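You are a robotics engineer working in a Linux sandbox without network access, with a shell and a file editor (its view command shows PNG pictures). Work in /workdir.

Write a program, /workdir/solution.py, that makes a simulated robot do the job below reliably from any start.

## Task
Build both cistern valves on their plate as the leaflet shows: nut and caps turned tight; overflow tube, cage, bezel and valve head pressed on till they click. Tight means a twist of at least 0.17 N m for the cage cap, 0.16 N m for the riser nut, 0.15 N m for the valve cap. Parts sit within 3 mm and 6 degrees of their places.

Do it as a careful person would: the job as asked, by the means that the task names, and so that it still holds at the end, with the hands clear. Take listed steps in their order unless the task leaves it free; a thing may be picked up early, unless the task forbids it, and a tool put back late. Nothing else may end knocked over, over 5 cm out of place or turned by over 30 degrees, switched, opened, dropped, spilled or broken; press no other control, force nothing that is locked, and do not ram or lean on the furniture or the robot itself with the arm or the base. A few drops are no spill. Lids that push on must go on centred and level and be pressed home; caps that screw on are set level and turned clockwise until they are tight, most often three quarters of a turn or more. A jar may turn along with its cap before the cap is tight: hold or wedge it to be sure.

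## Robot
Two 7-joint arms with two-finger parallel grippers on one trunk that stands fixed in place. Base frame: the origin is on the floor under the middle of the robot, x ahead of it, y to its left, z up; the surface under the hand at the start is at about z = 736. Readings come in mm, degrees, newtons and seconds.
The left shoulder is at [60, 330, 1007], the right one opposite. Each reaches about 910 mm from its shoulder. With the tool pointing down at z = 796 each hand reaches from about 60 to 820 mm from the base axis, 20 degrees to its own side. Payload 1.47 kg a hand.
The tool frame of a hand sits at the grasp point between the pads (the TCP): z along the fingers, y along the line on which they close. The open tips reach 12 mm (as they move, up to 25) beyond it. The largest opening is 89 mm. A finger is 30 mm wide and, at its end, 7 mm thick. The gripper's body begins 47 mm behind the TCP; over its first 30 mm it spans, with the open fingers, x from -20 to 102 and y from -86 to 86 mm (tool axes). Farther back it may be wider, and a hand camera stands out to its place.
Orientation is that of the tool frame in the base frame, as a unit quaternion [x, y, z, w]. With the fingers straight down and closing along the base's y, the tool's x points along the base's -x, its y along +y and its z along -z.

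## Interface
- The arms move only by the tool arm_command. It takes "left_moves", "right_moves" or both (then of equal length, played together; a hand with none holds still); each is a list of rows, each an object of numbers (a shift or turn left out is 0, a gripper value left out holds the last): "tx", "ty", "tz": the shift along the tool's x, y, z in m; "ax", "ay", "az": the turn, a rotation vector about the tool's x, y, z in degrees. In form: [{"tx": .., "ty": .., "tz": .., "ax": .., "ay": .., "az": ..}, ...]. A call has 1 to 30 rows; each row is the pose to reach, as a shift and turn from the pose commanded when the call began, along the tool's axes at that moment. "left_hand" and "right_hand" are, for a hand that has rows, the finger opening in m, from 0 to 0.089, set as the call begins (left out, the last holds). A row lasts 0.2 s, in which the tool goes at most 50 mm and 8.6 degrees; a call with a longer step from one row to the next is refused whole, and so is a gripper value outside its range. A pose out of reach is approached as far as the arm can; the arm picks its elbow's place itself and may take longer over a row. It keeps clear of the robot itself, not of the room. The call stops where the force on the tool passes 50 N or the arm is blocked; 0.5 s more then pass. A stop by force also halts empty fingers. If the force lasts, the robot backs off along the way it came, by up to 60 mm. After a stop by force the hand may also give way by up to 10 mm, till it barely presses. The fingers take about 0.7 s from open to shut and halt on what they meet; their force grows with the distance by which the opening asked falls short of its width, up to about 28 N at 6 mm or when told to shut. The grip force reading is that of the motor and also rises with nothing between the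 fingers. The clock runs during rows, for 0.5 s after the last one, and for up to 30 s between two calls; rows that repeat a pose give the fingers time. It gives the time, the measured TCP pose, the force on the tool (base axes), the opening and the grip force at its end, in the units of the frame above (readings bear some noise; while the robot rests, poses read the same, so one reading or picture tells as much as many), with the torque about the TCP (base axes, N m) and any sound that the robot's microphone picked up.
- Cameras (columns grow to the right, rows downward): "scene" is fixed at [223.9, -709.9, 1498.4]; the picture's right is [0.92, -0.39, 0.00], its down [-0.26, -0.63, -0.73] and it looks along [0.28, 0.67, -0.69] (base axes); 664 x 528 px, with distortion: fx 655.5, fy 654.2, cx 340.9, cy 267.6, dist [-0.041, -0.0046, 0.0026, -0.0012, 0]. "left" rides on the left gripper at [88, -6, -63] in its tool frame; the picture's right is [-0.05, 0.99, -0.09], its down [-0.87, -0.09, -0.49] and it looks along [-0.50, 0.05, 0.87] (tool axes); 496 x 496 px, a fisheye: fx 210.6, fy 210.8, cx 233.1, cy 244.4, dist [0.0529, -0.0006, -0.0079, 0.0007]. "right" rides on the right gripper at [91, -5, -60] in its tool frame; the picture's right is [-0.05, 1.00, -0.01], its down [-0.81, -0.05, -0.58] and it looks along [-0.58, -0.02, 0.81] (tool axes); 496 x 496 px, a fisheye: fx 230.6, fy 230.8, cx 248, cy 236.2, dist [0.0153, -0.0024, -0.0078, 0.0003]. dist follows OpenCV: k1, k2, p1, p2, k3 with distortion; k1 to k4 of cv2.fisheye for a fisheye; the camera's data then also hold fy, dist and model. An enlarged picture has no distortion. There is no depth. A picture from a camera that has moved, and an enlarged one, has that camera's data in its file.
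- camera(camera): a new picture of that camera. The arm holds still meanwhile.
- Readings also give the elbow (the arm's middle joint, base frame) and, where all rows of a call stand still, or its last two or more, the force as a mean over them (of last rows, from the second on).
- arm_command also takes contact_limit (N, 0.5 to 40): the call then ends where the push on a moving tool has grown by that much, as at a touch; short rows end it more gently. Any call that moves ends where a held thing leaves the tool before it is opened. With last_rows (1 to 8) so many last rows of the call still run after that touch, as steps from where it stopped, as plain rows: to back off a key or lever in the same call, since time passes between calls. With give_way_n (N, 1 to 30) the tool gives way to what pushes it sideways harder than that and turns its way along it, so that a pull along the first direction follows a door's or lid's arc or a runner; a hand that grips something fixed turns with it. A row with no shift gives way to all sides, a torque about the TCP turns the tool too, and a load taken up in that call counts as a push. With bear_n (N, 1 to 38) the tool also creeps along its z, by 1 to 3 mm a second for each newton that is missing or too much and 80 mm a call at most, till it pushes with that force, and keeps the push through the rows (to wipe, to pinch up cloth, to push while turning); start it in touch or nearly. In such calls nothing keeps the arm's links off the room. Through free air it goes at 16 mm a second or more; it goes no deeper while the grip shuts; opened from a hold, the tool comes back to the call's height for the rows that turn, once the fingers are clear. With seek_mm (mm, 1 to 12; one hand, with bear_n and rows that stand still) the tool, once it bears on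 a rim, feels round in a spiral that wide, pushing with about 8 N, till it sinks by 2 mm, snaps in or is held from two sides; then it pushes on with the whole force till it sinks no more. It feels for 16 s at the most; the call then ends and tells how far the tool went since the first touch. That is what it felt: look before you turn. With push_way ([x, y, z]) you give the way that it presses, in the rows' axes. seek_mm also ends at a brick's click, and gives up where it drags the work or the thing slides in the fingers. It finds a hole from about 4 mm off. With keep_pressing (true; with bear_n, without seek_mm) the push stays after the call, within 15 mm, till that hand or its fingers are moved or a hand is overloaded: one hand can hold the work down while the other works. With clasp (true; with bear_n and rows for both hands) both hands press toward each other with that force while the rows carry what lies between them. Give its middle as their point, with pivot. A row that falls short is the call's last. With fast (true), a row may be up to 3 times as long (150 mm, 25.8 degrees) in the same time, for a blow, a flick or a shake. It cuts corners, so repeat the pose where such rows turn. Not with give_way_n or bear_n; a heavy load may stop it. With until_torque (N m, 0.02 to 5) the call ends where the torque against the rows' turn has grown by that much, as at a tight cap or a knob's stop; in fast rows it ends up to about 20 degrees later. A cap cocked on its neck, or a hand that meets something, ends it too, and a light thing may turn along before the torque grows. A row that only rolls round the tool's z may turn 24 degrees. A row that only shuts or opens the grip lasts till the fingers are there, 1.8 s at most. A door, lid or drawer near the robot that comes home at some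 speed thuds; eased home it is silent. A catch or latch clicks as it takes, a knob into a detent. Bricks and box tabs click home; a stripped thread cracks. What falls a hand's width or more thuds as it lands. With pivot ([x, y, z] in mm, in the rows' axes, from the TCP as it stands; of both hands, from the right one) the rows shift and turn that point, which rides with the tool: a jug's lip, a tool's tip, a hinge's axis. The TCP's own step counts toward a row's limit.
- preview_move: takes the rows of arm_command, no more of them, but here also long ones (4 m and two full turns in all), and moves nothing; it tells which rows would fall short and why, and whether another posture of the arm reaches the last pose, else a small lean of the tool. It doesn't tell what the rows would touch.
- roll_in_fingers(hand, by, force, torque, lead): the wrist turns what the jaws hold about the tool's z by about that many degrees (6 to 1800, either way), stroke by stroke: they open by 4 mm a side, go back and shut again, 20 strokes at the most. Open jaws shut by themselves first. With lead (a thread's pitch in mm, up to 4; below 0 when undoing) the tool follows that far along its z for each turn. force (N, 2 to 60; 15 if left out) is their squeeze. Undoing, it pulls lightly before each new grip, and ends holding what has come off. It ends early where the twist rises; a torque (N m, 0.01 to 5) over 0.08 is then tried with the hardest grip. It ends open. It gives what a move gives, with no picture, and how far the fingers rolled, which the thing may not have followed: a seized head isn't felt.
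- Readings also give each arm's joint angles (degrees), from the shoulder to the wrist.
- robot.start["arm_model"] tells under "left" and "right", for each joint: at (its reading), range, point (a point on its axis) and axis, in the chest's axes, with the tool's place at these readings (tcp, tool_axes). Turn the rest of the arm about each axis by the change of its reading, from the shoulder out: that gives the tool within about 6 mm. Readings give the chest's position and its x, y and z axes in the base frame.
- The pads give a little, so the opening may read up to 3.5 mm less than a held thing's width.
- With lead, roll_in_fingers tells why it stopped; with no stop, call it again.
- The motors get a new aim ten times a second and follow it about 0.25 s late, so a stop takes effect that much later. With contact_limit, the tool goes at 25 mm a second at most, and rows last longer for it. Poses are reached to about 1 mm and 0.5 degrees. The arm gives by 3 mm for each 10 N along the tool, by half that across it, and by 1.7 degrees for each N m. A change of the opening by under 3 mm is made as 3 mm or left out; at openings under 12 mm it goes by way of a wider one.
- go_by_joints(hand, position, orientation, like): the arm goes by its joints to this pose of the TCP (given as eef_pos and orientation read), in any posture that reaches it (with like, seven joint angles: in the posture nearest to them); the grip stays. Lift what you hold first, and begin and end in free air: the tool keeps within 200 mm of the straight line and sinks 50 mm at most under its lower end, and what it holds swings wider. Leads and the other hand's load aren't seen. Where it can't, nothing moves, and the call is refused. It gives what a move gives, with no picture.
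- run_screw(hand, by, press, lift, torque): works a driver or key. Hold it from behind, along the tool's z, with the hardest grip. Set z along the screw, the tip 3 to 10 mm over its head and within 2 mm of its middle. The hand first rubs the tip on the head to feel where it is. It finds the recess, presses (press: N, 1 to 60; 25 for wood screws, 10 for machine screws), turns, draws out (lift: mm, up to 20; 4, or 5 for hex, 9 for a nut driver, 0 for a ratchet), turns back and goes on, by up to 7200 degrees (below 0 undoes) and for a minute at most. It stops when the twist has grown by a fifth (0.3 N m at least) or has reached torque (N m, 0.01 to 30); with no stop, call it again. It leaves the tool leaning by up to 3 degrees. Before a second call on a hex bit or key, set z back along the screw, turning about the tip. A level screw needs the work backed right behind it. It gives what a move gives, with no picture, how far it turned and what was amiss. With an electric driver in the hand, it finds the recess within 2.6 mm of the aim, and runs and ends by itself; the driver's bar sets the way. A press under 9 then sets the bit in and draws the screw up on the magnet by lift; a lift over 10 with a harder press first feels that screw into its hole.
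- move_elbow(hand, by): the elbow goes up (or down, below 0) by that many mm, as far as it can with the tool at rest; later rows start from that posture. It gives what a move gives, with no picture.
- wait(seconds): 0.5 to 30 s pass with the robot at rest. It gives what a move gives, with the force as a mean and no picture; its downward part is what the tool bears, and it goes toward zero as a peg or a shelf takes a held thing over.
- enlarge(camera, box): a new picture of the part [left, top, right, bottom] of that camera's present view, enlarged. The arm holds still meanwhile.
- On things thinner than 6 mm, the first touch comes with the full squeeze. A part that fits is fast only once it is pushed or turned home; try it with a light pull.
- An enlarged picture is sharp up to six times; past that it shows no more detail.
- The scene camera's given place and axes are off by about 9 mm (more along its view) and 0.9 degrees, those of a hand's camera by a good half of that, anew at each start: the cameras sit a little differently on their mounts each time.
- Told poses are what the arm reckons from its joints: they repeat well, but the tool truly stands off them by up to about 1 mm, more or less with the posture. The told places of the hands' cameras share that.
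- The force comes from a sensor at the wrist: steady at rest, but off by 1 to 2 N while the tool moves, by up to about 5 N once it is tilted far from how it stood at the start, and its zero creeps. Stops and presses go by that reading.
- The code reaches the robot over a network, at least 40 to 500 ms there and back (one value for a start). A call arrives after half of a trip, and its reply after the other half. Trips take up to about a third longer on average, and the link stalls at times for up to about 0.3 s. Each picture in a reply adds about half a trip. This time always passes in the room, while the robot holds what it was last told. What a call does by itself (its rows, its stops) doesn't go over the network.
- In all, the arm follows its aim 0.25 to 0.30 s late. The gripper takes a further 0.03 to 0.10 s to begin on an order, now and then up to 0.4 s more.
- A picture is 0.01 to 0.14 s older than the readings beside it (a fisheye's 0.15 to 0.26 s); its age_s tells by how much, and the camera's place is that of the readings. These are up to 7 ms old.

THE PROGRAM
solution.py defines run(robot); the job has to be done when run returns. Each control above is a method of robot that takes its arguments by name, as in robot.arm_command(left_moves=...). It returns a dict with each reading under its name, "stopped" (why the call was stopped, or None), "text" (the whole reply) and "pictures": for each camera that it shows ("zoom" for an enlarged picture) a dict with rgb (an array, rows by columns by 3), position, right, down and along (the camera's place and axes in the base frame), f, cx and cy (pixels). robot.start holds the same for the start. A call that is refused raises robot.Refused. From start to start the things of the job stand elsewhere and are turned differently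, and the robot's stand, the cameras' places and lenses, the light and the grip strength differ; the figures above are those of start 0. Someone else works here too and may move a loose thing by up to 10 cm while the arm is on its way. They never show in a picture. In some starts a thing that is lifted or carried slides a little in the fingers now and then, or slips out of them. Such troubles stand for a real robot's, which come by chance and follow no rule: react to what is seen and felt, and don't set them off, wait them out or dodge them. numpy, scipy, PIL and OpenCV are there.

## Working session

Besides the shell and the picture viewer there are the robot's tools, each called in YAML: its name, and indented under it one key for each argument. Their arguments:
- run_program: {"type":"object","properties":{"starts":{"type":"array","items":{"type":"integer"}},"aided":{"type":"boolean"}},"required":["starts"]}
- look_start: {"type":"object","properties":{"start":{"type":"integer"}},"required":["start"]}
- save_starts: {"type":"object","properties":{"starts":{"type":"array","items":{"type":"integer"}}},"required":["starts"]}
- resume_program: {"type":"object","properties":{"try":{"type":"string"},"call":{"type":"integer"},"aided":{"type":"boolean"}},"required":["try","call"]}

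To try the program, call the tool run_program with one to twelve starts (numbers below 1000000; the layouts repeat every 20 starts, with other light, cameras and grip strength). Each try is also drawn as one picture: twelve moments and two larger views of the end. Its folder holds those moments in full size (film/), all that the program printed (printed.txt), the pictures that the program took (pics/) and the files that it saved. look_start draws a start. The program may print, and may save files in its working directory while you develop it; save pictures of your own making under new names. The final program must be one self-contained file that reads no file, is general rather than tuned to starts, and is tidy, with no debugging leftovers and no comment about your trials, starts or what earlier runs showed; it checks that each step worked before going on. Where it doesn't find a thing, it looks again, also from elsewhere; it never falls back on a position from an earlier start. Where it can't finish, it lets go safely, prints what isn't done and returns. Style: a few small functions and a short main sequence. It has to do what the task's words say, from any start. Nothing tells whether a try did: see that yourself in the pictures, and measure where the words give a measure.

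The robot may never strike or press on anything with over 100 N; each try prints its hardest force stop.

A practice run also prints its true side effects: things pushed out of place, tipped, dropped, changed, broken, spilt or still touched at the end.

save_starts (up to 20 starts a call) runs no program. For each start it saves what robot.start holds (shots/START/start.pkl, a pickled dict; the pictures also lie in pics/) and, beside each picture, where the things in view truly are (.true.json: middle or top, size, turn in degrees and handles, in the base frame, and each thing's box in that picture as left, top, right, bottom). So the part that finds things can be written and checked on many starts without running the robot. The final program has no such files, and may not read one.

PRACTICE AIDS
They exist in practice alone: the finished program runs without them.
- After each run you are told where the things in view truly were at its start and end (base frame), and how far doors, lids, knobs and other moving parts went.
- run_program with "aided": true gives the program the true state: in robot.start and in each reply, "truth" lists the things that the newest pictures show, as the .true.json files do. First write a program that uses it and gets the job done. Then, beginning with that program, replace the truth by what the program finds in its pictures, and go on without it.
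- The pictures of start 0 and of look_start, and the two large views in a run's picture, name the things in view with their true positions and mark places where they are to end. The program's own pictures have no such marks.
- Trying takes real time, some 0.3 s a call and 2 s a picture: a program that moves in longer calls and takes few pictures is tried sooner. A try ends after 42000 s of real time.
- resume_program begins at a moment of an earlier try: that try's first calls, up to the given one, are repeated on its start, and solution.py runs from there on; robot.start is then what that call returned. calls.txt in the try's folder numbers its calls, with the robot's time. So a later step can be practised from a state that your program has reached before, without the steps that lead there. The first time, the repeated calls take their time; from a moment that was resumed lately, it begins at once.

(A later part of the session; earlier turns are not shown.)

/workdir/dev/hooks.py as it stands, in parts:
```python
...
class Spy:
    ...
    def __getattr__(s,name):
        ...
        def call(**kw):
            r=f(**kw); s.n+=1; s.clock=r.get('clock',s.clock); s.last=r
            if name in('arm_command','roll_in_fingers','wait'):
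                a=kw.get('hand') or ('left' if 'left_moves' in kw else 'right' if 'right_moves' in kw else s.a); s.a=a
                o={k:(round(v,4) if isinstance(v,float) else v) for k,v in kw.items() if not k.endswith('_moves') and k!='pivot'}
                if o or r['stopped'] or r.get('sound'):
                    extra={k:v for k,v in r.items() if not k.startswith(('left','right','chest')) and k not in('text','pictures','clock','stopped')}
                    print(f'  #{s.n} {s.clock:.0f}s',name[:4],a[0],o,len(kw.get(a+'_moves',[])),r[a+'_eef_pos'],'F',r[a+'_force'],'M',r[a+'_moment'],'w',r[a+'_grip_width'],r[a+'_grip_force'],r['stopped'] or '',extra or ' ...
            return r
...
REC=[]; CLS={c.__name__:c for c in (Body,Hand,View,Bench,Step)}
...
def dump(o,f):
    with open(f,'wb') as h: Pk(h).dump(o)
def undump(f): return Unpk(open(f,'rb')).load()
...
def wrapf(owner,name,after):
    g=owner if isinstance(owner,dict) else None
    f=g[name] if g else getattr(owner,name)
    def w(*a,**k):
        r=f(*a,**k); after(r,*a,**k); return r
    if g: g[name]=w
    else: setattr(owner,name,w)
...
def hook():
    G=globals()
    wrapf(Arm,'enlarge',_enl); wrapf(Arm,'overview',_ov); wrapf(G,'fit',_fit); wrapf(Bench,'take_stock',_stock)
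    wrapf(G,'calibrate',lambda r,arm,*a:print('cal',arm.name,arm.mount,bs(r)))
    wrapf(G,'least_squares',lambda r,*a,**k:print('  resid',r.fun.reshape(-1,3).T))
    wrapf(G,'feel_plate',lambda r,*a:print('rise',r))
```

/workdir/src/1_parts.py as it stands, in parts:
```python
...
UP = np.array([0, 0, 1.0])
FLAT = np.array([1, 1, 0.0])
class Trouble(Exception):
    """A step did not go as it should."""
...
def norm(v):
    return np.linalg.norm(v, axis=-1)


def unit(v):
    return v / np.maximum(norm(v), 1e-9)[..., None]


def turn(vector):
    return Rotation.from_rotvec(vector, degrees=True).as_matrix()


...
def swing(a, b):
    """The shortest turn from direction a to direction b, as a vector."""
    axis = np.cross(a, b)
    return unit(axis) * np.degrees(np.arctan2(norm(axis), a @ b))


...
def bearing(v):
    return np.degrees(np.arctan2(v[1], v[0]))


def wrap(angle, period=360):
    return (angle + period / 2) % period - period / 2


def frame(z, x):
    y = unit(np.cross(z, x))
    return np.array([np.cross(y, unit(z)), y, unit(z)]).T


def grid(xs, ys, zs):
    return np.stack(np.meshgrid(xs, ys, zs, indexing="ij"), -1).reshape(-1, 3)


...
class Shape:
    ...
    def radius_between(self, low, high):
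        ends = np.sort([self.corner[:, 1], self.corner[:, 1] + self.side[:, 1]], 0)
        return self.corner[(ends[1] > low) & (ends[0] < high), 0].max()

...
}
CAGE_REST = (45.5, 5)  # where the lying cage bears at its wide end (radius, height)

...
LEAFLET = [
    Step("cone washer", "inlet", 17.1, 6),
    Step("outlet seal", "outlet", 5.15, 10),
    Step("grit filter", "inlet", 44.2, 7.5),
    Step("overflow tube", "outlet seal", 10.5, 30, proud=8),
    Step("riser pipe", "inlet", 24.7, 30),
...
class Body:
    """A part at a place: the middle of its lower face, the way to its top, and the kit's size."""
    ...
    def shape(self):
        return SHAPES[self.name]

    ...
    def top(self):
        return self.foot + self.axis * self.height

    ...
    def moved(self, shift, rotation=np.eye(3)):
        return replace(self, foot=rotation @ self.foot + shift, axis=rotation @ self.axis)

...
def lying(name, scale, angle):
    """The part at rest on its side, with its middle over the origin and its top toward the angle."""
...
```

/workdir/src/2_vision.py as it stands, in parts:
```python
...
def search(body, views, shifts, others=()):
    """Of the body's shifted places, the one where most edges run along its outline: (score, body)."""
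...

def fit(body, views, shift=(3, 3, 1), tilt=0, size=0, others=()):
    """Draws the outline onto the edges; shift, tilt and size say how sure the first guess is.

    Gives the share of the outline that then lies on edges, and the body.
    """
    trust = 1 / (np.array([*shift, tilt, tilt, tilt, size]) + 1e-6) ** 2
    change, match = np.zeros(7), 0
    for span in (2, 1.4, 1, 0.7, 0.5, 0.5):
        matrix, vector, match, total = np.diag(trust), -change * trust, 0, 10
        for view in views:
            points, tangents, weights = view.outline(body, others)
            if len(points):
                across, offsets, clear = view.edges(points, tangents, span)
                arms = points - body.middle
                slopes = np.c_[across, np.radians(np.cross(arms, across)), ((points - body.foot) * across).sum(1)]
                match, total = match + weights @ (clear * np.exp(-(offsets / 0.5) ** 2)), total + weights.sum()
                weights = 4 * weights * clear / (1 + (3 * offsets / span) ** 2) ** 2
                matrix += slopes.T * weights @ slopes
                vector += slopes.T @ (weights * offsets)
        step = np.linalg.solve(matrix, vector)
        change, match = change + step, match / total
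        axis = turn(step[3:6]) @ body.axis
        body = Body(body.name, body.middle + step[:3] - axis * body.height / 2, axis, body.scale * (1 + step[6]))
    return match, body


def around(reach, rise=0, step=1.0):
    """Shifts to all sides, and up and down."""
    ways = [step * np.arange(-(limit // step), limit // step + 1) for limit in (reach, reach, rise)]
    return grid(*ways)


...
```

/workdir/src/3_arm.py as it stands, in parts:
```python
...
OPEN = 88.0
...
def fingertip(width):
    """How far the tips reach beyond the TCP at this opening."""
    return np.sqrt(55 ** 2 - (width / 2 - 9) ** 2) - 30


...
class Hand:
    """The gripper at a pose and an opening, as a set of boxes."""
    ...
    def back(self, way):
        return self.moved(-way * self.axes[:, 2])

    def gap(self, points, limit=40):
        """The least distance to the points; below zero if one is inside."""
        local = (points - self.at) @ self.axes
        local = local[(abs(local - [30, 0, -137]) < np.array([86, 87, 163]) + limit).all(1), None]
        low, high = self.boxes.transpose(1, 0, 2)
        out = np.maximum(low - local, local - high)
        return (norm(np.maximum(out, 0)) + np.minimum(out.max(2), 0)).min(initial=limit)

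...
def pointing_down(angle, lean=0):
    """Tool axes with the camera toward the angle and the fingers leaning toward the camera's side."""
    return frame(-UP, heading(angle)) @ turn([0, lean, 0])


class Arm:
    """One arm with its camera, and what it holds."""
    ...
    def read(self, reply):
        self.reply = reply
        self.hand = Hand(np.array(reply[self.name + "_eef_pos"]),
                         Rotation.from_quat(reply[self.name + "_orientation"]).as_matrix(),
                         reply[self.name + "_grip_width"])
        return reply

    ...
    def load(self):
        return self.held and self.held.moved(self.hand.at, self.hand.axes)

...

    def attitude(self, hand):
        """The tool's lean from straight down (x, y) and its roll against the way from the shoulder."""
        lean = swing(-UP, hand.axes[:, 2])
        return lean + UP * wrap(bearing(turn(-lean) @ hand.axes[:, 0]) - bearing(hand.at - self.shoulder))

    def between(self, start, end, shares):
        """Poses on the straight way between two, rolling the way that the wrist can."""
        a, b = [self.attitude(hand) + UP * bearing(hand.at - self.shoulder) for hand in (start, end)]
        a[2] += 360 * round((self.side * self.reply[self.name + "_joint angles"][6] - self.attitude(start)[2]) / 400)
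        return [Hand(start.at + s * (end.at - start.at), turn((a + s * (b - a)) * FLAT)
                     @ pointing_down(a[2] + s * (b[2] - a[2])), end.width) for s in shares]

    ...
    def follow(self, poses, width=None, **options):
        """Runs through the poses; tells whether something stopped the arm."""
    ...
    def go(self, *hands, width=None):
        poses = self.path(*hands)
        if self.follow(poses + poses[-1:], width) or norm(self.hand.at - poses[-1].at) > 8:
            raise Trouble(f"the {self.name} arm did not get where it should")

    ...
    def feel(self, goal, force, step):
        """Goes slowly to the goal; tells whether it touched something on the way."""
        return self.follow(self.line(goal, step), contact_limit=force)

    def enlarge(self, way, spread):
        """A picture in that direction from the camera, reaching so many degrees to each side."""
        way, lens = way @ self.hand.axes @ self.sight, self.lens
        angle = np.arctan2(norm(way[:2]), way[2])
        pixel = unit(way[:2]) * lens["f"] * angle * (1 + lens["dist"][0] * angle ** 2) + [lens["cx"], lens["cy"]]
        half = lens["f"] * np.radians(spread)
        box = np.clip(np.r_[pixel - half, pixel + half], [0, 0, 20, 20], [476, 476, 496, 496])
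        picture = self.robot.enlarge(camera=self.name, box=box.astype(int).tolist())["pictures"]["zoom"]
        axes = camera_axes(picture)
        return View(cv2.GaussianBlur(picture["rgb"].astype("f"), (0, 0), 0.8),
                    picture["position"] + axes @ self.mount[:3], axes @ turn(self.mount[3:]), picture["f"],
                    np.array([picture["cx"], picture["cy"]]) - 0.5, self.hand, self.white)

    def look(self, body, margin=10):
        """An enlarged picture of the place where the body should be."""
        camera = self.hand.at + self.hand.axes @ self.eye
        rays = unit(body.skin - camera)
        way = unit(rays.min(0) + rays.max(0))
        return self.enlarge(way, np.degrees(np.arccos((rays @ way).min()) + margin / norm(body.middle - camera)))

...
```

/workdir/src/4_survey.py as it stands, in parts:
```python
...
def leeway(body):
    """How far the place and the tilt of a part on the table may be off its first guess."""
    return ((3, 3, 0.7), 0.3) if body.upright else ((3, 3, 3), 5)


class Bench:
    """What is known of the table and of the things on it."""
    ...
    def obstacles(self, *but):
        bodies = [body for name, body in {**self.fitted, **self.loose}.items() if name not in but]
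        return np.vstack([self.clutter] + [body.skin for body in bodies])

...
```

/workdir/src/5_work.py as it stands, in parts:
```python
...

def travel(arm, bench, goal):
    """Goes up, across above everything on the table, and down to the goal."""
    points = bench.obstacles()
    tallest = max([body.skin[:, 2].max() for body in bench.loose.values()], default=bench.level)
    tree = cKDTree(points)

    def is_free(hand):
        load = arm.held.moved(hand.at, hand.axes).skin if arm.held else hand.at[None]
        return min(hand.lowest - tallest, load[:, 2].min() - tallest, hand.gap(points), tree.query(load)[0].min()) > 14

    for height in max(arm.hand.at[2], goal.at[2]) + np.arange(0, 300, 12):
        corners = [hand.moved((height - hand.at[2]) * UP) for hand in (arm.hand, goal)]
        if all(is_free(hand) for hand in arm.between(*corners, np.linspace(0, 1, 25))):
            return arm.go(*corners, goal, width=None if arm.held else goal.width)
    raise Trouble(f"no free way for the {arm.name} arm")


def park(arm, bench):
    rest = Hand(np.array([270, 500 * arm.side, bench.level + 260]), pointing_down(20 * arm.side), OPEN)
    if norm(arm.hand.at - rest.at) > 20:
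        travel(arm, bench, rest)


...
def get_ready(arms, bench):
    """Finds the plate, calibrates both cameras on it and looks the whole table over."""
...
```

```bash
cd /workdir && head -22 runs/011_start1/printed.txt | cut -c1-170 | tail -19; python - <<'E'
s=open('/workdir/src/3_arm.py').read()
a=s.index('    def attitude('); b=s.index('        return [Hand(start.at + s')
s=s[:a]+'''    def bend(self, hand):
        """The angle between the forearm and the tool, with the elbow up."""
        wrist = hand.back(247).at - self.shoulder
        wrist -= 76 * frame(hand.axes[:, 2], wrist)[:, 0]
        drop = np.degrees(np.arccos(min(1, (norm(wrist) ** 2 + 351 ** 2 - 298 ** 2) / (702 * norm(wrist))))) + 13
        return norm(swing(turn(drop * unit(np.cross(UP, wrist))) @ unit(wrist), hand.axes[:, 2]))

    def attitude(self, hand):
        """The tool's lean from straight down (x, y) and its roll against the way from the shoulder."""
        lean = swing(-UP, hand.axes[:, 2])
        roll = bearing(turn(-lean) @ hand.axes[:, 0]) - bearing(hand.at - self.shoulder)
        middle = 25 * self.side * np.sign(self.reply[self.name + "_joint angles"][6])
        return lean + UP * (middle + wrap(roll - middle))

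    def between(self, start, end, shares):
        """Poses on the straight way between two, rolling the way that the wrist can."""
        a, b = [self.attitude(hand) + UP * bearing(hand.at - self.shoulder) for hand in (start, end)]
'''+s[b:]
s=s.replace('''    def enlarge(self''','''    def grip(self, width):
        self.follow([self.hand], width)

    def enlarge(self''')
s=s.replace('''    def gap(self''','''    def opened(self, by):
        return replace(self, width=min(OPEN, self.width + by))

    def gap(self''')
open('/workdir/src/3_arm.py','w').write(s)
s=open('/workdir/src/1_parts.py').read()
s=s.replace('''CAGE_REST =''','''RUBBER = ("cone washer", "outlet seal", "diaphragm")
CAGE_REST =''')
open('/workdir/src/1_parts.py','w').write(s)
s=open('/workdir/src/2_vision.py').read()
s=s.replace('''def around(''','''def locate(body, views, shifts, shift, tilt, others=()):
    """Fits the body where it is expected and where a search finds it; gives the better of the two."""
    near = fit(body, views, shift, tilt, others)
    far = fit(search(body, views, shifts, others)[1], views, shift, tilt, others)
    return far if far[0] > near[0] + 0.04 else near


def around(''')
s=s.replace('''def fit(body, views, shift=(3, 3, 1), tilt=0, size=0, others=()):
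    """Draws the outline onto the edges; shift, tilt and size say how sure the first guess is.''','''def fit(body, views, shift, tilt=0, others=()):
    """Draws the outline onto the edges; shift and tilt say how far off the first guess may be.''')
s=s.replace("tilt, tilt, tilt, size]","tilt, tilt, tilt]").replace("np.zeros(7), 0","np.zeros(6), 0")
s=s.replace('''                arms = points - body.middle
                slopes = np.c_[across, np.radians(np.cross(arms, across)), ((points - body.foot) * across).sum(1)]
''','''                slopes = np.c_[across, np.radians(np.cross(points - body.middle, across))]
''')
s=s.replace("body = Body(body.name, body.middle + step[:3] - axis * body.height / 2, axis, body.scale * (1 + step[6]))","body = replace(body, foot=body.middle + step[:3] - axis * body.height / 2, axis=axis)")
open('/workdir/src/2_vision.py','w').write(s)
E
cat > src/6_hands.py <<'E'


# ---------------------------------------------------------------- choosing poses

def effort(arm, hand, points):
    """How awkward a pose is, for the arm's limits and for nearby things; infinite if it won't do."""
    slack, roll = min(arm.slack(hand), arm.slack(hand.moved(40 * UP))), arm.attitude(hand)[2]
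    if slack < 2 or abs(roll) > 145 or arm.bend(hand) < 20:
        return np.inf
    gap = min(hand.gap(points), hand.back(25).gap(points))
    return 120 / gap + 40 / slack + (roll / 90) ** 2 if gap > 0.5 else np.inf


def carried(hand, body, goal, angle=0):
    """Where the hand is once the body in it is at the goal, turned by the angle about the vertical."""
    rotation = turn(angle * UP) @ turn(swing(body.axis, goal.axis))
    return hand.moved(goal.middle - rotation @ body.middle, rotation)


def best_carry(arm, hand, body, goal, points):
    """The least awkward way to have the body at the goal: (effort, hand)."""
    hands = [carried(hand, body, goal, angle) for angle in range(0, 360, 15)]
    return min(((effort(arm, hand.opened(10), points), hand) for hand in hands), key=first)


def grips(body, hold, floor):
    """Ways to take a part: (cost, the fingers' lean against its axis, the hand with its fingers on it)."""
    if body.upright:
        depth, bite, leans, sides = hold * body.scale, 0, (0, 10, 20, 30, 38, -15, -25), (0, -7, 7)
    else:
        depth, bite, leans, sides = 0.31 * body.height, 10, (-45, -37, -55, -75, -90, -105, -120, 75, 90, 105, 120, 135), (0,)
    width = 2 * body.scale * body.shape.radius_between((body.height - depth) / body.scale, np.inf)
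    for angle, lean, side in itertools.product(range(0, 360, 10), leans, sides):
        axes = frame(body.axis, UP + [0.01, 0, 0]) @ pointing_down(angle, lean)
        if axes[2, 2] < -0.5:
            hand = Hand(body.top - depth * body.axis - axes @ [side, 0, fingertip(width) - bite], axes, width)
            short = max(0, floor - hand.lowest) / -axes[2, 2]
            if short < (depth - 3 if body.upright else bite):
                yield short + abs(side) / 2, lean, hand.back(short)


def choose_grip(arms, bench, step):
    """The arm and the open hand's pose that get the part to its place with the fewest changes of grip."""
    body, home = bench.loose[step.name], bench.home(step)
    points = bench.obstacles(step.name)
    points = points[norm(points - body.middle) < 350]
    options = []
    for arm in arms:
        reaches = arm.slack(Hand(home.foot + (entry(bench, home) + body.height) * UP, pointing_down(0), 0)) > 12
        for cost, lean, hand in grips(body, step.hold, bench.level + 2):
            if body.upright:
                cost += 0 if reaches and lean == 0 else 80 + abs(lean)
            else:
                cost += 10 * hand.axes[2, 2] + 30 * abs(hand.axes[2, 1]) + (80 if abs(lean) > 55 else 0)
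            options += [(cost + extra + effort(arm, hand.opened(room), points), arm, hand, room)
                        for room, extra in ((14, 0), (7, 10))]
    cost, *choice = min(options, key=first)
    if cost == np.inf:
        raise Trouble(f"no way to take the {step.name}")
    return choice


def entry(bench, home):
    """How far above its home a part is clear of everything on its valve."""
    return max(other.top[2] for other in bench.stack(home)) - home.foot[2]


# ---------------------------------------------------------------- handling

def look_twice(arm, bench, body, hover):
    """Pictures of a body from straight above and from the hover pose, where the arm then is."""
    above = hover.moved((body.middle - hover.at - hover.axes @ arm.eye) * FLAT)
    travel(arm, bench, above, stay_high=True)
    views = [arm.look(body)]
    travel(arm, bench, hover)
    return views + [arm.look(body)]


def pick(arm, bench, body, hand, room):
    views = look_twice(arm, bench, body, hand.opened(room).back(25 + (body.top[2] - hand.lowest if body.upright else 35)))
    match, seen = locate(body, views, around(8), *leeway(body))
    if match < 0.3:
        raise Trouble(f"the {body.name} is not where it was")
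    hand = carried(hand, body, seen)
    arm.go(hand.back(12))
    arm.feel(hand, 4, 3)
    arm.grip(hand.width - 2.5 if body.name in RUBBER else 0)
    if abs(arm.hand.width - hand.width + 1) > 3.5:
        raise Trouble(f"the fingers missed the {body.name}")
    held = seen.moved(-arm.hand.at @ arm.hand.axes, arm.hand.axes.T)
    arm.held = replace(held, foot=held.foot * [1, 0, 1], axis=unit(held.axis * [1, 0, 1]))
    del bench.loose[body.name]
    arm.go(arm.hand.moved(30 * UP))
    check_load(arm)


def check_load(arm):
    """Measures how the part sits in the fingers."""
    match, seen = locate(arm.load, [arm.look(arm.load)], grid(np.arange(-6, 7), [-1, 0, 1], np.arange(-4, 10)) @ arm.hand.axes.T,
                         (0.7, 0.7, 0.3), 1)
    if match < 0.25:
        raise Trouble(f"the {seen.name} is no longer in the fingers")
    arm.held = seen.moved(-arm.hand.at @ arm.hand.axes, arm.hand.axes.T)


def release(arm, rise):
    body, arm.held = arm.load, None
    arm.grip(arm.hand.width + 11)
    arm.go(arm.hand.back(rise))
    return body


def set_down(arm, bench, helper):
    """Puts the held part on a free spot near the helping arm, upright if the grip allows it."""
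    body, points = arm.load, bench.obstacles()
    room = cKDTree(points[:, :2]).query(bench.spots[:, :2])[0]
    far = sum(np.maximum(0, abs(norm((bench.spots - a.shoulder) * FLAT) - 520) - 90) for a in (arm, helper))
    spots = bench.spots[np.argsort(far - np.minimum(room, 110) + 0.05 * norm(bench.spots - body.middle))[:12]]
    options = []
    for spot in spots:
        goal = replace(body, foot=spot, axis=UP if arm.held.axis[2] < -0.5 else body.axis)
        goal = goal.moved((spot - goal.middle) * FLAT + (0 if goal.upright else lying(body.name, body.scale, 0).foot[2]) * UP)
        options.append(best_carry(arm, arm.hand, body, goal, points))
    cost, hand = min(options, key=first)
    if cost == np.inf:
        raise Trouble(f"no room to set the {body.name} down")
    travel(arm, bench, hand.moved(8 * UP))
    if not arm.feel(hand.moved(-8 * UP), 3, 1):
        raise Trouble(f"the {body.name} did not meet the table")
    body = release(arm, 75)
    bench.loose[body.name] = replace(body, foot=body.foot * FLAT + bench.level * UP, axis=UP) if body.upright else body


def fetch(arms, bench, step):
    """Gets the part into the fingers of an arm that can fit it, upright and taken from above."""
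    for _ in range(4):
        arm, hand, room = choose_grip(arms, bench, step)
        for other in arms:
            if other is not arm:
                park(other, bench)
        pick(arm, bench, bench.loose[step.name], hand, room)
        home = bench.home(step)
        if arm.held.axis[2] < -0.99 and approach(arm, bench, home)[0] < np.inf:
            return arm
        set_down(arm, bench, min(arms, key=lambda arm: norm(arm.shoulder - home.foot)))
    raise Trouble(f"the {step.name} could not be brought to its valve")


def approach(arm, bench, home):
    """The hand's pose with the part at home, by a way that the arm can go: (effort, hand)."""
    cost, hand = best_carry(arm, arm.hand, arm.load, home, bench.obstacles(*[body.name for body in bench.stack(home)]))
    return cost if arm.slack(hand.moved((entry(bench, home) + 20) * UP)) > 0 else np.inf, hand


def put_on(arm, bench, step):
    """Centres the held part over its post and lowers it as far as it goes."""
    home, post = bench.home(step), bench.fitted[step.post]
    rise = entry(bench, home)
    views = look_twice(arm, bench, post, approach(arm, bench, home)[1].moved((rise + 20) * UP))
    check_load(arm)
    match, post = locate(post, views, around(4), (2, 2, 0.7), 0.4 * (post.height > 80), bench.stack(post) + [arm.load])
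    home = home.moved((post.top - home.foot) * FLAT)
    hand = carried(arm.hand, arm.load, home)
    stack = np.vstack([body.skin for body in bench.stack(home)])
    low = next(z for z in np.arange(-2.5, 60, 0.5) if hand.moved(z * UP).gap(stack) > 0.5)
    arm.go(hand.moved((rise + 3) * UP))
    heights = [rise + 3]
    while heights[-1] > low:
        heights.append(max(low, heights[-1] - (4 if low + step.proud + 9 < heights[-1] < rise - 4 else 1.2)))
    arm.follow([hand.moved(z * UP) for z in heights], contact_limit=5)
    return arm.load.foot[2] - home.foot[2], low
E
python - <<'E'
s=open('/workdir/src/5_work.py').read()
s=s.replace('''def travel(arm, bench, goal):''','''def travel(arm, bench, goal, stay_high=False):''')
s=s.replace("arm.go(*corners, goal, width","arm.go(*corners, corners[1] if stay_high else goal, width")
open('/workdir/src/5_work.py','w').write(s)
s=open('/workdir/src/4_survey.py').read()
s=s.replace("((3, 3, 0.7), 0.3) if","((3, 3, 0.7), 0) if")
open('/workdir/src/4_survey.py','w').write(s)
s=open('/workdir/dev/hooks.py').read()
s=s.replace("if o or r['stopped'] or r.get('sound'):","if (o and (len(o)>1 or 'contact_limit' in o or len(kw.get(a+'_moves',[]))<3 or not list(o)[0].endswith('_hand'))) or r['stopped'] or 'sound' in r['text']:")
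s+='''    wrapf(G,'choose_grip',lambda r,arms,*a:print(' grip',r[0].name,r[1].at,r[0].attitude(r[1]),'w %.1f'%r[1].width,r[2]))
    wrapf(G,'check_load',lambda r,arm,*a:print('  held',arm.held.foot,np.degrees(arm.held.axis[:2]),'q',arm.reply[arm.name+'_joint angles']))
def save(robot,arms,bench,tag):
    dump((robot.n,[{k:v for k,v in a.__dict__.items() if k not in('robot','reply')} for a in arms],bench),f'state{robot.n}.pkl')
    print(f'== {tag} at call {robot.n}, {robot.clock:.0f}s',flush=True)
def begin(robot,state=None):
    hook(); robot=Spy(robot)
    if state is None:
        arms,bench=[Arm(robot,'left'),Arm(robot,'right')],Bench(); get_ready(arms,bench)
    else:
        robot.n,ds,bench=undump(state); arms=[]
        r=robot.start if 'left_eef_pos' in robot.start and 'right_eef_pos' in robot.start else None
        if r is None: robot.a='left'; r=robot.wait(seconds=.5)
        for d in ds:
            a=Arm.__new__(Arm); a.__dict__.update(d); a.robot=robot; a.read(r); arms.append(a)
    return robot,arms,bench
'''
open('/workdir/dev/hooks.py','w').write(s)
E
cat > dev/m_a.py <<'E'
def run(robot):
    try:
        robot,arms,bench=begin(robot)
        for step in LEAFLET[:7]:
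            save(robot,arms,bench,step.name)
            arm=fetch(arms,bench,step)
            print(' put_on',put_on(arm,bench,step))
            if step.proud and not step.torque:
                save(robot,arms,bench,'press')
                for f in (12,24,36):
                    arm.follow([arm.hand]*8,bear_n=f); print(arm.load.foot-bench.home(step).foot)
                print(arm.reply['text'])
            b=release(arm,30+step.hold)
            home=bench.home(step)
            m,b=locate(home,[arm.look(home)],around(2,8),(.5,.5,3),0,bench.stack(home)); print(' after',b.foot-home.foot,(b.foot[2]-bench.level)/bench.scale-10)
            bench.fitted[step.name]=home
        save(robot,arms,bench,'end')
    finally: dump(REC,'rec.pkl')
E
./build.sh dev/m_a.py
```

```text
  #4 14s arm_ l {'left_hand': 0.088} 6 [361.7, 138.2, 1078.4] F [0.1, 0.0, -0.1] M [0.02, -0.02, -0.02] w 88.8 0.0  
  fit [12] 0.83 outlet [511.28  23.82 749.95] ax[-0.  0.] s0.960
  fit [14] 0.83 outlet [515.    24.84 745.49] ax[-0. -0.] s0.960
  fit [16] 0.83 outlet [509.08  24.31 745.73] ax[-0.  0.] s0.960
  fit [18] 0.83 outlet [518.72  20.53 746.22] ax[-0.  0.] s0.960
  fit [20] 0.82 outlet [515.    15.75 748.24] ax[-0.  0.] s0.960
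  fit [22] 0.82 outlet [517.51  11.45 744.36] ax[0. 0.] s0.960
  fit [24] 0.82 outlet [514.02  10.38 749.95] ax[-0.  0.] s0.960
  resid [[-0.29  0.06  0.16  0.08 -0.32 -0.23  0.63]
 [ 0.23 -1.14  0.04  0.05 -0.08  0.12 -0.08]
 [ 0.16 -0.21  0.18 -0.15 -0.71  0.43 -0.04]]
cal left [ 5.61  6.15 -9.8  -0.34 -0.17 -0.01] outlet [512.89  17.97 750.  ] ax[0. 0.] s0.990
  fit [25] 0.74 inlet [ 503.33 -106.57  750.  ] ax[-0.  0.] s0.990
  #26 40s arm_ l {'left_hand': 0.0} 22 [506.9, -41.8, 967.3] F [0.2, -0.1, 0.0] M [0.0, 0.02, 0.0] w 0.0 22.9  
  #27 42s arm_ l {'left_hand': 0.0} 6 [508.0, -50.3, 944.4] F [0.1, 0.2, -0.2] M [-0.03, 0.01, 0.0] w 0.0 23.2  
  #29 49s arm_ l {'contact_limit': 3} 22 [508.0, -51.2, 765.9] F [-0.1, -0.1, 0.5] M [0.05, -0.01, -0.01] w 0.0 22.8 stopped in row 22 (left hand): the force on the tool 
rise -8.358639865002147
  #31 55s arm_ l {'left_hand': 0.088} 17 [361.6, 137.3, 1069.3] F [0.4, 0.3, 0.0] M [-0.02, 0.03, -0.04] w 88.0 0.0  
  #38 59s arm_ l {'left_hand': 0.088} 9 [622.8, 139.0, 1070.6] F [0.3, 0.2, -0.8] M [-0.01, -0.02, -0.03] w 88.0 0.1  
1084 solution.py
```

run_program:
  starts: [1]

```text
start 1: the program crashed; ended at 283 s after 195 calls; force stops 0; side effects: the hand isn't clear of outlet tube; picture: runs/012_start1/film.png
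truly, at the start (base frame, mm): outlet seal middle [369.0, -340.0, 740.0], turned -61.0 degrees; half flush float middle [668.0, -175.0, 744.0], turned 117.0 degrees; float spacer middle [528.0, -521.0, 740.0], turned 84.0 degrees; full flush float middle [597.0, -430.0, 740.0], turned -10.0 degrees; ring button middle [438.0, 221.0, 743.0], turned 143.0 degrees; centre button middle [321.0, -424.0, 744.0], turned 123.0 degrees; cone washer middle [548.0, 130.0, 735.0], turned 42.0 degrees; grit filter middle [707.0, 114.0, 742.0], turned -158.0 degrees; riser pipe middle [472.0, -191.0, 776.0], turned 167.0 degrees; float stop middle [663.0, -92.0, 738.0], turned 174.0 degrees; fill float middle [424.0, 132.0, 751.0], turned -77.0 degrees; diaphragm middle [607.0, -87.0, 739.0], turned 87.0 degrees; overflow tube middle [332.0, 98.0, 748.0], turned 176.0 degrees; valve cage middle [777.0, 219.0, 764.0], turned -137.0 degrees; cage cap middle [385.0, 331.0, 743.0], turned 14.0 degrees; button bezel middle [399.0, -74.0, 745.0], turned 24.0 degrees
truly, at the end (base frame, mm): outlet seal middle [369.0, -340.0, 740.0], turned -63.0 degrees; half flush float middle [668.0, -175.0, 744.0], turned 117.0 degrees; float spacer middle [528.0, -521.0, 740.0], turned 84.0 degrees; full flush float middle [597.0, -430.0, 740.0], turned -10.0 degrees; ring button middle [438.0, 221.0, 743.0], turned 143.0 degrees; centre button middle [321.0, -424.0, 744.0], turned 123.0 degrees; cone washer middle [536.0, -54.0, 746.0], turned 27.0 degrees; grit filter middle [504.0, -106.0, 807.0], turned 96.0 degrees; riser pipe middle [472.0, -191.0, 776.0], turned 167.0 degrees; float stop middle [663.0, -92.0, 738.0], turned 174.0 degrees; fill float middle [424.0, 132.0, 751.0],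 turned -77.0 degrees; diaphragm middle [607.0, -87.0, 739.0], turned 87.0 degrees; overflow tube middle [511.0, 18.0, 795.0], turned -11.0 degrees; valve cage middle [777.0, 219.0, 764.0], turned -137.0 degrees; cage cap middle [385.0, 331.0, 743.0], turned 14.0 degrees; button bezel middle [399.0, -74.0, 745.0], turned 24.0 degrees
 fit [188] 0.48 overflow tube [508.56  22.2  781.24] ax[0.08 0.08] s0.998
  held [-1.21 -0.57 98.85] [0.43 0.27] q [13.0, 21.2, 24.0, 105.9, -10.3, 54.9, 1.3]
  fit [185, 187] 0.20 outlet seal [511.84  19.07 746.68] ax[0. 0.] s0.998
  fit [185, 187] 0.08 outlet seal [510.29  16.16 746.67] ax[0. 0.] s0.998
  #190 273s arm_ l {'contact_limit': 5} 16 [512.4, 17.8, 848.4] F [-0.1, 0.2, -0.2] M [-0.03, -0.03, 0.0] w 26.8 27.8  
 put_on (np.float64(-2.4762317800571054), np.float64(-2.5))
== press at call 190, 273s
  #191 275s arm_ l {'bear_n': 12} 8 [513.7, 17.1, 840.7] F [-2.4, 2.2, 11.8] M [0.05, 0.11, -0.01] w 26.8 28.1  
[  1.89  -1.44 -10.18]
  #192 277s arm_ l {'bear_n': 24} 8 [516.2, 14.9, 840.7] F [-2.6, 2.1, 22.3] M [0.09, 0.12, -0.01] w 26.8 27.8  
[  5.25  -4.16 -10.17]
  #193 280s arm_ l {'bear_n': 36} 8 [519.8, 11.1, 839.0] F [-0.8, -0.1, 33.6] M [-0.03, -0.01, -0.02] w 26.8 28.2  
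[ 10.68  -9.26 -11.83]
clock: 279.5
left_eef_pos: [519.8, 11.1, 839.0]
left_orientation: [0.939, -0.343, 0.02, 0.004]
left_force: [-0.8, -0.1, 33.6]
left_mean force: [-1.74, 1.18, 32.58]
left_moment: [-0.03, -0.01, -0.02]
left_grip_width: 26.8
left_grip_force: 28.2
left_joint angles: [14.5, 25.8, 22.4, 107.5, -13.3, 46.8, 3.5]
left_elbow: [221.0, 268.0, 1250.1]
right_eef_pos: [267.9, -499.4, 991.6]
right_orientation: [0.985, -0.174, 0.003, -0.001]
right_force: [-0.2, -0.1, -0.4]
right_mean force: [-0.19, -0.06, -0.35]
right_moment: [0.0, -0.04, -0.01]
right_grip_width: 87.1
right_grip_force: 0.0
right_joint angles: [24.1, -64.3, -42.5, 145.3, -37.4, 90.9, 21.5]
right_elbow: [-150.9, -463.0, 1168.9]
left joints allow a turn about the tool's z of: [200.0, -220.0]
chest position: [-0.7, 0.1, 1007.0]
chest axes: [[1.0, 0.0, 0.0006], [0.0, 1.0, 0.0], [-0.0006, 0.0, 1.0]]
  #194 281s arm_ l {'left_hand': 0.0378} 1 [519.2, 11.6, 838.9] F [0.1, 0.2, -0.3] M [-0.03, 0.02, -0.01] w 37.2 0.0  
Traceback (most recent call last):
  File "solution.py", line 1079, in run
    b=release(arm,30+step.hold)
  File "solution.py", line 939, in release
    arm.go(arm.hand.back(rise))
    ~~~~~~^^^^^^^^^^^^^^^^^^^^^
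  File "solution.py", line 554, in go
    raise Trouble(f"the {self.name} arm did not get where it should")
<run_path>.Trouble: the left arm did not get where it should
```

```bash
cd /workdir && ls && ls runs && wc -l src/* && cat build.sh && cat runs/012_start1/printed.txt | tail -120
```

```text
build.sh
dev
mont.py
pics
runs
shots
solution.py
src
start0
truth.py
002_start9
003_start1
004_start1
005_start1
006_start1
007_start1
008_start0
008_start7
009_start0
009_start1
009_start2
009_start3
009_start4
009_start5
009_start6
009_start7
009_start8
009_start9
010_start10
010_start11
010_start12
010_start13
010_start14
010_start15
010_start16
010_start17
010_start18
010_start19
011_start1
011_start10
012_start1
  274 src/1_parts.py
  136 src/2_vision.py
  185 src/3_arm.py
  117 src/4_survey.py
  118 src/5_work.py
  171 src/6_hands.py
 1001 total
#!/bin/bash
# build.sh [dev main file]
cd /workdir; cat src/[0-9]_*.py > solution.py
if [ -n "$1" ]; then cat dev/hooks.py "$@" >> solution.py; fi
python -c "import runpy; runpy.run_path('/workdir/solution.py')" && wc -l solution.py
  fit [116] 0.60 cone washer [ 504.76 -105.64  817.81] ax[-0.04  0.54] s0.998
  fit [116] 0.56 cone washer [ 501.62 -106.4   814.83] ax[0.16 0.6 ] s0.998
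  held [-3.59  0.97 31.49] [ 0.32 -0.  ] q [62.5, 18.2, -37.2, 118.9, 14.3, 47.3, -8.7]
  fit [113, 115] 0.84 inlet [ 503.96 -105.72  741.73] ax[ 0. -0.] s0.998
  fit [113, 115] 0.84 inlet [ 503.96 -105.72  741.73] ax[ 0. -0.] s0.998
  #118 164s arm_ r {'contact_limit': 5} 22 [507.0, -103.6, 815.4] F [0.1, -0.2, -0.2] M [0.03, 0.0, -0.01] w 27.6 4.8 stopped in row 12 (right hand): the force on the tool changed by as much as was asked; the commanded pose now lies on the row's line, as far along as the tool got {'stopped in row 12 (right hand)': "the force on the tool changed by as much as was asked; the commanded pose now lies on the row's line, as far along as the tool got"}
 put_on (np.float64(25.272394773104566), np.float64(-2.5))
  #119 165s arm_ r {'right_hand': 0.0386} 1 [506.9, -103.6, 815.6] F [0.1, -0.3, -0.3] M [0.05, 0.01, 0.0] w 38.4 0.0  
  fit [121] 0.32 cone washer [ 503.96 -105.56  758.73] ax[ 0. -0.] s0.998
  fit [121] 0.65 cone washer [ 505.96 -105.65  756.92] ax[-0.  0.] s0.998
 after [ 2.02 -0.12 -1.69] 15.405813928983598
== outlet seal at call 121, 166s
 grip right [ 368.87 -339.12  762.51] [ 0.    0.   11.69] w 28.5 14
  fit [123, 125] 0.86 outlet seal [ 368.82 -339.98  730.91] ax[ 0. -0.] s0.998
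  fit [123, 125] 0.86 outlet seal [ 368.82 -340.    730.89] ax[ 0. -0.] s0.998
  #127 176s arm_ r {'contact_limit': 4} 4 [369.3, -339.9, 763.4] F [-0.2, 0.3, -0.4] M [-0.04, -0.04, -0.01] w 42.4 0.0  
  #128 177s arm_ r {'right_hand': 0.026} 1 [369.2, -340.0, 763.4] F [-0.2, 0.3, -0.2] M [-0.04, -0.04, -0.01] w 25.6 0.2  
  fit [130] 0.18 outlet seal [ 369.09 -340.36  760.68] ax[0.1  0.33] s0.998
  fit [130] 0.76 outlet seal [ 365.69 -341.41  751.75] ax[0.66 0.38] s0.998
  held [-3.74  0.33 41.46] [0.69 0.08] q [49.5, -15.7, -56.2, 160.4, -26.5, 31.2, 7.5]
  fit [135] 0.21 outlet seal [512.51  18.7  776.51] ax[0.11 0.02] s0.998
  fit [135] 0.26 outlet seal [516.57  23.22 773.55] ax[0.07 0.19] s0.998
  held [ 2.27 -0.57 44.48] [ 0.75 -0.02] q [64.4, 33.6, -30.9, 101.9, 21.7, 49.9, -16.2]
  fit [132, 134] 0.61 outlet [512.11  19.28 742.09] ax[-0. -0.] s0.998
  fit [132, 134] 0.61 outlet [512.16  19.2  742.11] ax[-0. -0.] s0.998
  #137 189s arm_ r {'contact_limit': 5} 14 [510.0, 17.3, 787.9] F [0.1, -0.1, 0.0] M [0.01, 0.01, 0.0] w 25.6 0.1  
 put_on (np.float64(-3.216250587130503), np.float64(-2.5))
  #138 190s arm_ r {'right_hand': 0.0366} 1 [510.1, 17.3, 788.0] F [0.0, 0.0, -0.2] M [0.0, 0.0, 0.0] w 36.4 0.0  
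  fit [140] 0.19 outlet seal [512.07  19.34 747.  ] ax[-0. -0.] s0.998
  fit [140] 0.35 outlet seal [513.3   19.66 754.62] ax[0. 0.] s0.998
 after [1.29 0.18 7.94] 13.098633988603389
== grit filter at call 140, 191s
 grip left [705.76 114.03 770.22] [ 0.    0.   48.49] w 16.1 14
  fit [143, 145] 0.31 grit filter [705.68 114.16 731.87] ax[ 0. -0.] s0.998
  fit [143, 145] 0.53 grit filter [708.54 115.1  731.99] ax[ 0. -0.] s0.998
  #147 209s arm_ l {'contact_limit': 4} 4 [709.2, 114.9, 771.2] F [-0.6, 0.0, -0.2] M [0.0, -0.09, -0.01] w 30.0 0.1  
  #148 210s arm_ l {'left_hand': 0.0} 1 [709.2, 114.9, 771.2] F [-0.7, 0.0, -0.2] M [0.01, -0.11, 0.0] w 16.1 27.6  
  fit [150] 0.58 grit filter [709.27 114.88 762.34] ax[0.16 0.21] s0.998
  fit [150] 0.79 grit filter [706.62 113.43 758.37] ax[-0.08  0.03] s0.998
  held [-3.3  -0.05 43.23] [0.03 0.08] q [5.7, 55.9, 22.0, 63.2, -20.1, 64.0, 57.4]
  fit [155] 0.78 grit filter [ 503.36 -105.96  817.14] ax[ 0.04 -0.07] s0.998
  fit [155] 0.76 grit filter [ 503.15 -105.21  816.17] ax[-0.01  0.11] s0.998
  held [-3.06 -0.38 43.26] [0.06 0.14] q [12.8, 44.9, 45.1, 83.1, -33.0, 65.9, -12.2]
  fit [152, 154] 0.80 inlet [ 504.68 -106.11  741.05] ax[ 0. -0.] s0.998
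  fit [152, 154] 0.81 inlet [ 504.7  -106.14  741.03] ax[ 0. -0.] s0.998
  #157 222s arm_ l {'contact_limit': 5} 13 [505.1, -108.8, 836.9] F [-0.6, 0.4, 0.1] M [-0.01, -0.03, 0.0] w 16.1 27.4 stopped in row 9 (left hand): the force on the tool changed by as much as was asked; the commanded pose now lies on the row's line, as far along as the tool got {'stopped in row 9 (left hand)': "the force on the tool changed by as much as was asked; the commanded pose now lies on the row's line, as far along as the tool got"}
 put_on (np.float64(7.972393064629387), np.float64(-2.5))
  #158 223s arm_ l {'left_hand': 0.0271} 1 [505.2, -108.8, 836.9] F [-0.3, 0.2, 0.0] M [-0.03, -0.05, 0.0] w 26.8 0.0  
  fit [160] 0.62 grit filter [ 504.17 -105.58  784.95] ax[ 0. -0.] s0.998
  fit [160] 0.72 grit filter [ 503.96 -104.75  792.  ] ax[0. 0.] s0.998
 after [0.01 0.78 6.33] 50.540866829220846
== overflow tube at call 160, 224s
 grip left [323.89 128.41 762.54] [-37.05  -8.88 -38.25] w 27.0 14
  fit [162, 164] 0.32 overflow tube [344.79  47.36 752.25] ax[-0.24  0.97 -0.1 ] s0.998
  fit [162, 164] 0.56 overflow tube [346.72  46.64 749.54] ax[-0.25  0.97 -0.04] s0.998
  #166 233s arm_ l {'contact_limit': 4} 5 [326.2, 127.4, 762.0] F [-0.4, 0.4, -0.4] M [-0.06, -0.06, 0.05] w 40.8 0.0  
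  #167 234s arm_ l {'left_hand': 0.0} 1 [326.2, 127.5, 762.0] F [-0.6, 0.5, -0.5] M [-0.09, -0.08, 0.06] w 26.4 27.5  
  fit [169] 0.67 overflow tube [345.86  47.47 780.35] ax[-0.24  0.97 -0.05] s0.998
  fit [169] 0.67 overflow tube [345.86  47.47 780.35] ax[-0.24  0.97 -0.05] s0.998
  held [58.75  0.42 60.11] [-47.26  -0.6 ] q [2.2, -9.0, 28.3, 164.1, 99.5, 30.0, -137.0]
  #172 247s arm_ l {'contact_limit': 3} 17 [486.7, 463.4, 812.0] F [-0.8, -0.2, -0.2] M [-0.06, 0.01, 0.16] w 26.4 27.9 stopped in row 14 (left hand): the force on the tool changed by as much as was asked; the commanded pose now lies on the row's line, as far along as the tool got {'stopped in row 14 (left hand)': "the force on the tool changed by as much as was asked; the commanded pose now lies on the row's line, as far along as the tool got"}
  #173 248s arm_ l {'left_hand': 0.0374} 1 [486.7, 463.4, 811.9] F [-0.8, -0.2, -0.5] M [-0.05, -0.01, 0.17] w 37.2 0.0  
 grip left [478.09 449.51 830.15] [0.   0.   4.05] w 27.0 14
  fit [176, 178] 0.51 overflow tube [478.08 449.75 731.3 ] ax[ 0. -0.] s0.998
  fit [176, 178] 0.67 overflow tube [478.93 450.07 730.85] ax[0. 0.] s0.998
  #180 259s arm_ l {'contact_limit': 4} 4 [479.8, 449.9, 829.5] F [-0.4, -0.2, -0.5] M [0.03, -0.07, -0.01] w 40.4 0.0  
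  #181 260s arm_ l {'left_hand': 0.0} 1 [479.7, 449.9, 829.5] F [-0.4, 0.0, -0.3] M [-0.01, -0.06, 0.0] w 26.8 28.1  
  fit [183] 0.66 overflow tube [478.5  449.93 761.13] ax[ 0.34 -0.17] s0.998
  fit [183] 0.67 overflow tube [478.26 449.86 760.52] ax[ 0.07 -0.25] s0.998
  held [-0.87 -0.49 98.87] [0.49 0.32] q [-17.6, 2.3, 1.7, 133.4, -0.1, 44.0, 4.1]
  fit [188] 0.66 overflow tube [511.45  20.6  784.25] ax[-0.02 -0.29] s0.998
  fit [188] 0.48 overflow tube [508.56  22.2  781.24] ax[0.08 0.08] s0.998
  held [-1.21 -0.57 98.85] [0.43 0.27] q [13.0, 21.2, 24.0, 105.9, -10.3, 54.9, 1.3]
  fit [185, 187] 0.20 outlet seal [511.84  19.07 746.68] ax[0. 0.] s0.998
  fit [185, 187] 0.08 outlet seal [510.29  16.16 746.67] ax[0. 0.] s0.998
  #190 273s arm_ l {'contact_limit': 5} 16 [512.4, 17.8, 848.4] F [-0.1, 0.2, -0.2] M [-0.03, -0.03, 0.0] w 26.8 27.8  
 put_on (np.float64(-2.4762317800571054), np.float64(-2.5))
== press at call 190, 273s
  #191 275s arm_ l {'bear_n': 12} 8 [513.7, 17.1, 840.7] F [-2.4, 2.2, 11.8] M [0.05, 0.11, -0.01] w 26.8 28.1  
[  1.89  -1.44 -10.18]
  #192 277s arm_ l {'bear_n': 24} 8 [516.2, 14.9, 840.7] F [-2.6, 2.1, 22.3] M [0.09, 0.12, -0.01] w 26.8 27.8  
[  5.25  -4.16 -10.17]
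  #193 280s arm_ l {'bear_n': 36} 8 [519.8, 11.1, 839.0] F [-0.8, -0.1, 33.6] M [-0.03, -0.01, -0.02] w 26.8 28.2  
[ 10.68  -9.26 -11.83]
clock: 279.5
left_eef_pos: [519.8, 11.1, 839.0]
left_orientation: [0.939, -0.343, 0.02, 0.004]
left_force: [-0.8, -0.1, 33.6]
left_mean force: [-1.74, 1.18, 32.58]
left_moment: [-0.03, -0.01, -0.02]
left_grip_width: 26.8
left_grip_force: 28.2
left_joint angles: [14.5, 25.8, 22.4, 107.5, -13.3, 46.8, 3.5]
left_elbow: [221.0, 268.0, 1250.1]
right_eef_pos: [267.9, -499.4, 991.6]
right_orientation: [0.985, -0.174, 0.003, -0.001]
right_force: [-0.2, -0.1, -0.4]
right_mean force: [-0.19, -0.06, -0.35]
right_moment: [0.0, -0.04, -0.01]
right_grip_width: 87.1
right_grip_force: 0.0
right_joint angles: [24.1, -64.3, -42.5, 145.3, -37.4, 90.9, 21.5]
right_elbow: [-150.9, -463.0, 1168.9]
left joints allow a turn about the tool's z of: [200.0, -220.0]
chest position: [-0.7, 0.1, 1007.0]
chest axes: [[1.0, 0.0, 0.0006], [0.0, 1.0, 0.0], [-0.0006, 0.0, 1.0]]
  #194 281s arm_ l {'left_hand': 0.0378} 1 [519.2, 11.6, 838.9] F [0.1, 0.2, -0.3] M [-0.03, 0.02, -0.01] w 37.2 0.0  
Traceback (most recent call last):
  File "solution.py", line 1079, in run
    b=release(arm,30+step.hold)
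  File "solution.py", line 939, in release
    arm.go(arm.hand.back(rise))
    ~~~~~~^^^^^^^^^^^^^^^^^^^^^
  File "solution.py", line 554, in go
    raise Trouble(f"the {self.name} arm did not get where it should")
<run_path>.Trouble: the left arm did not get where it should
```

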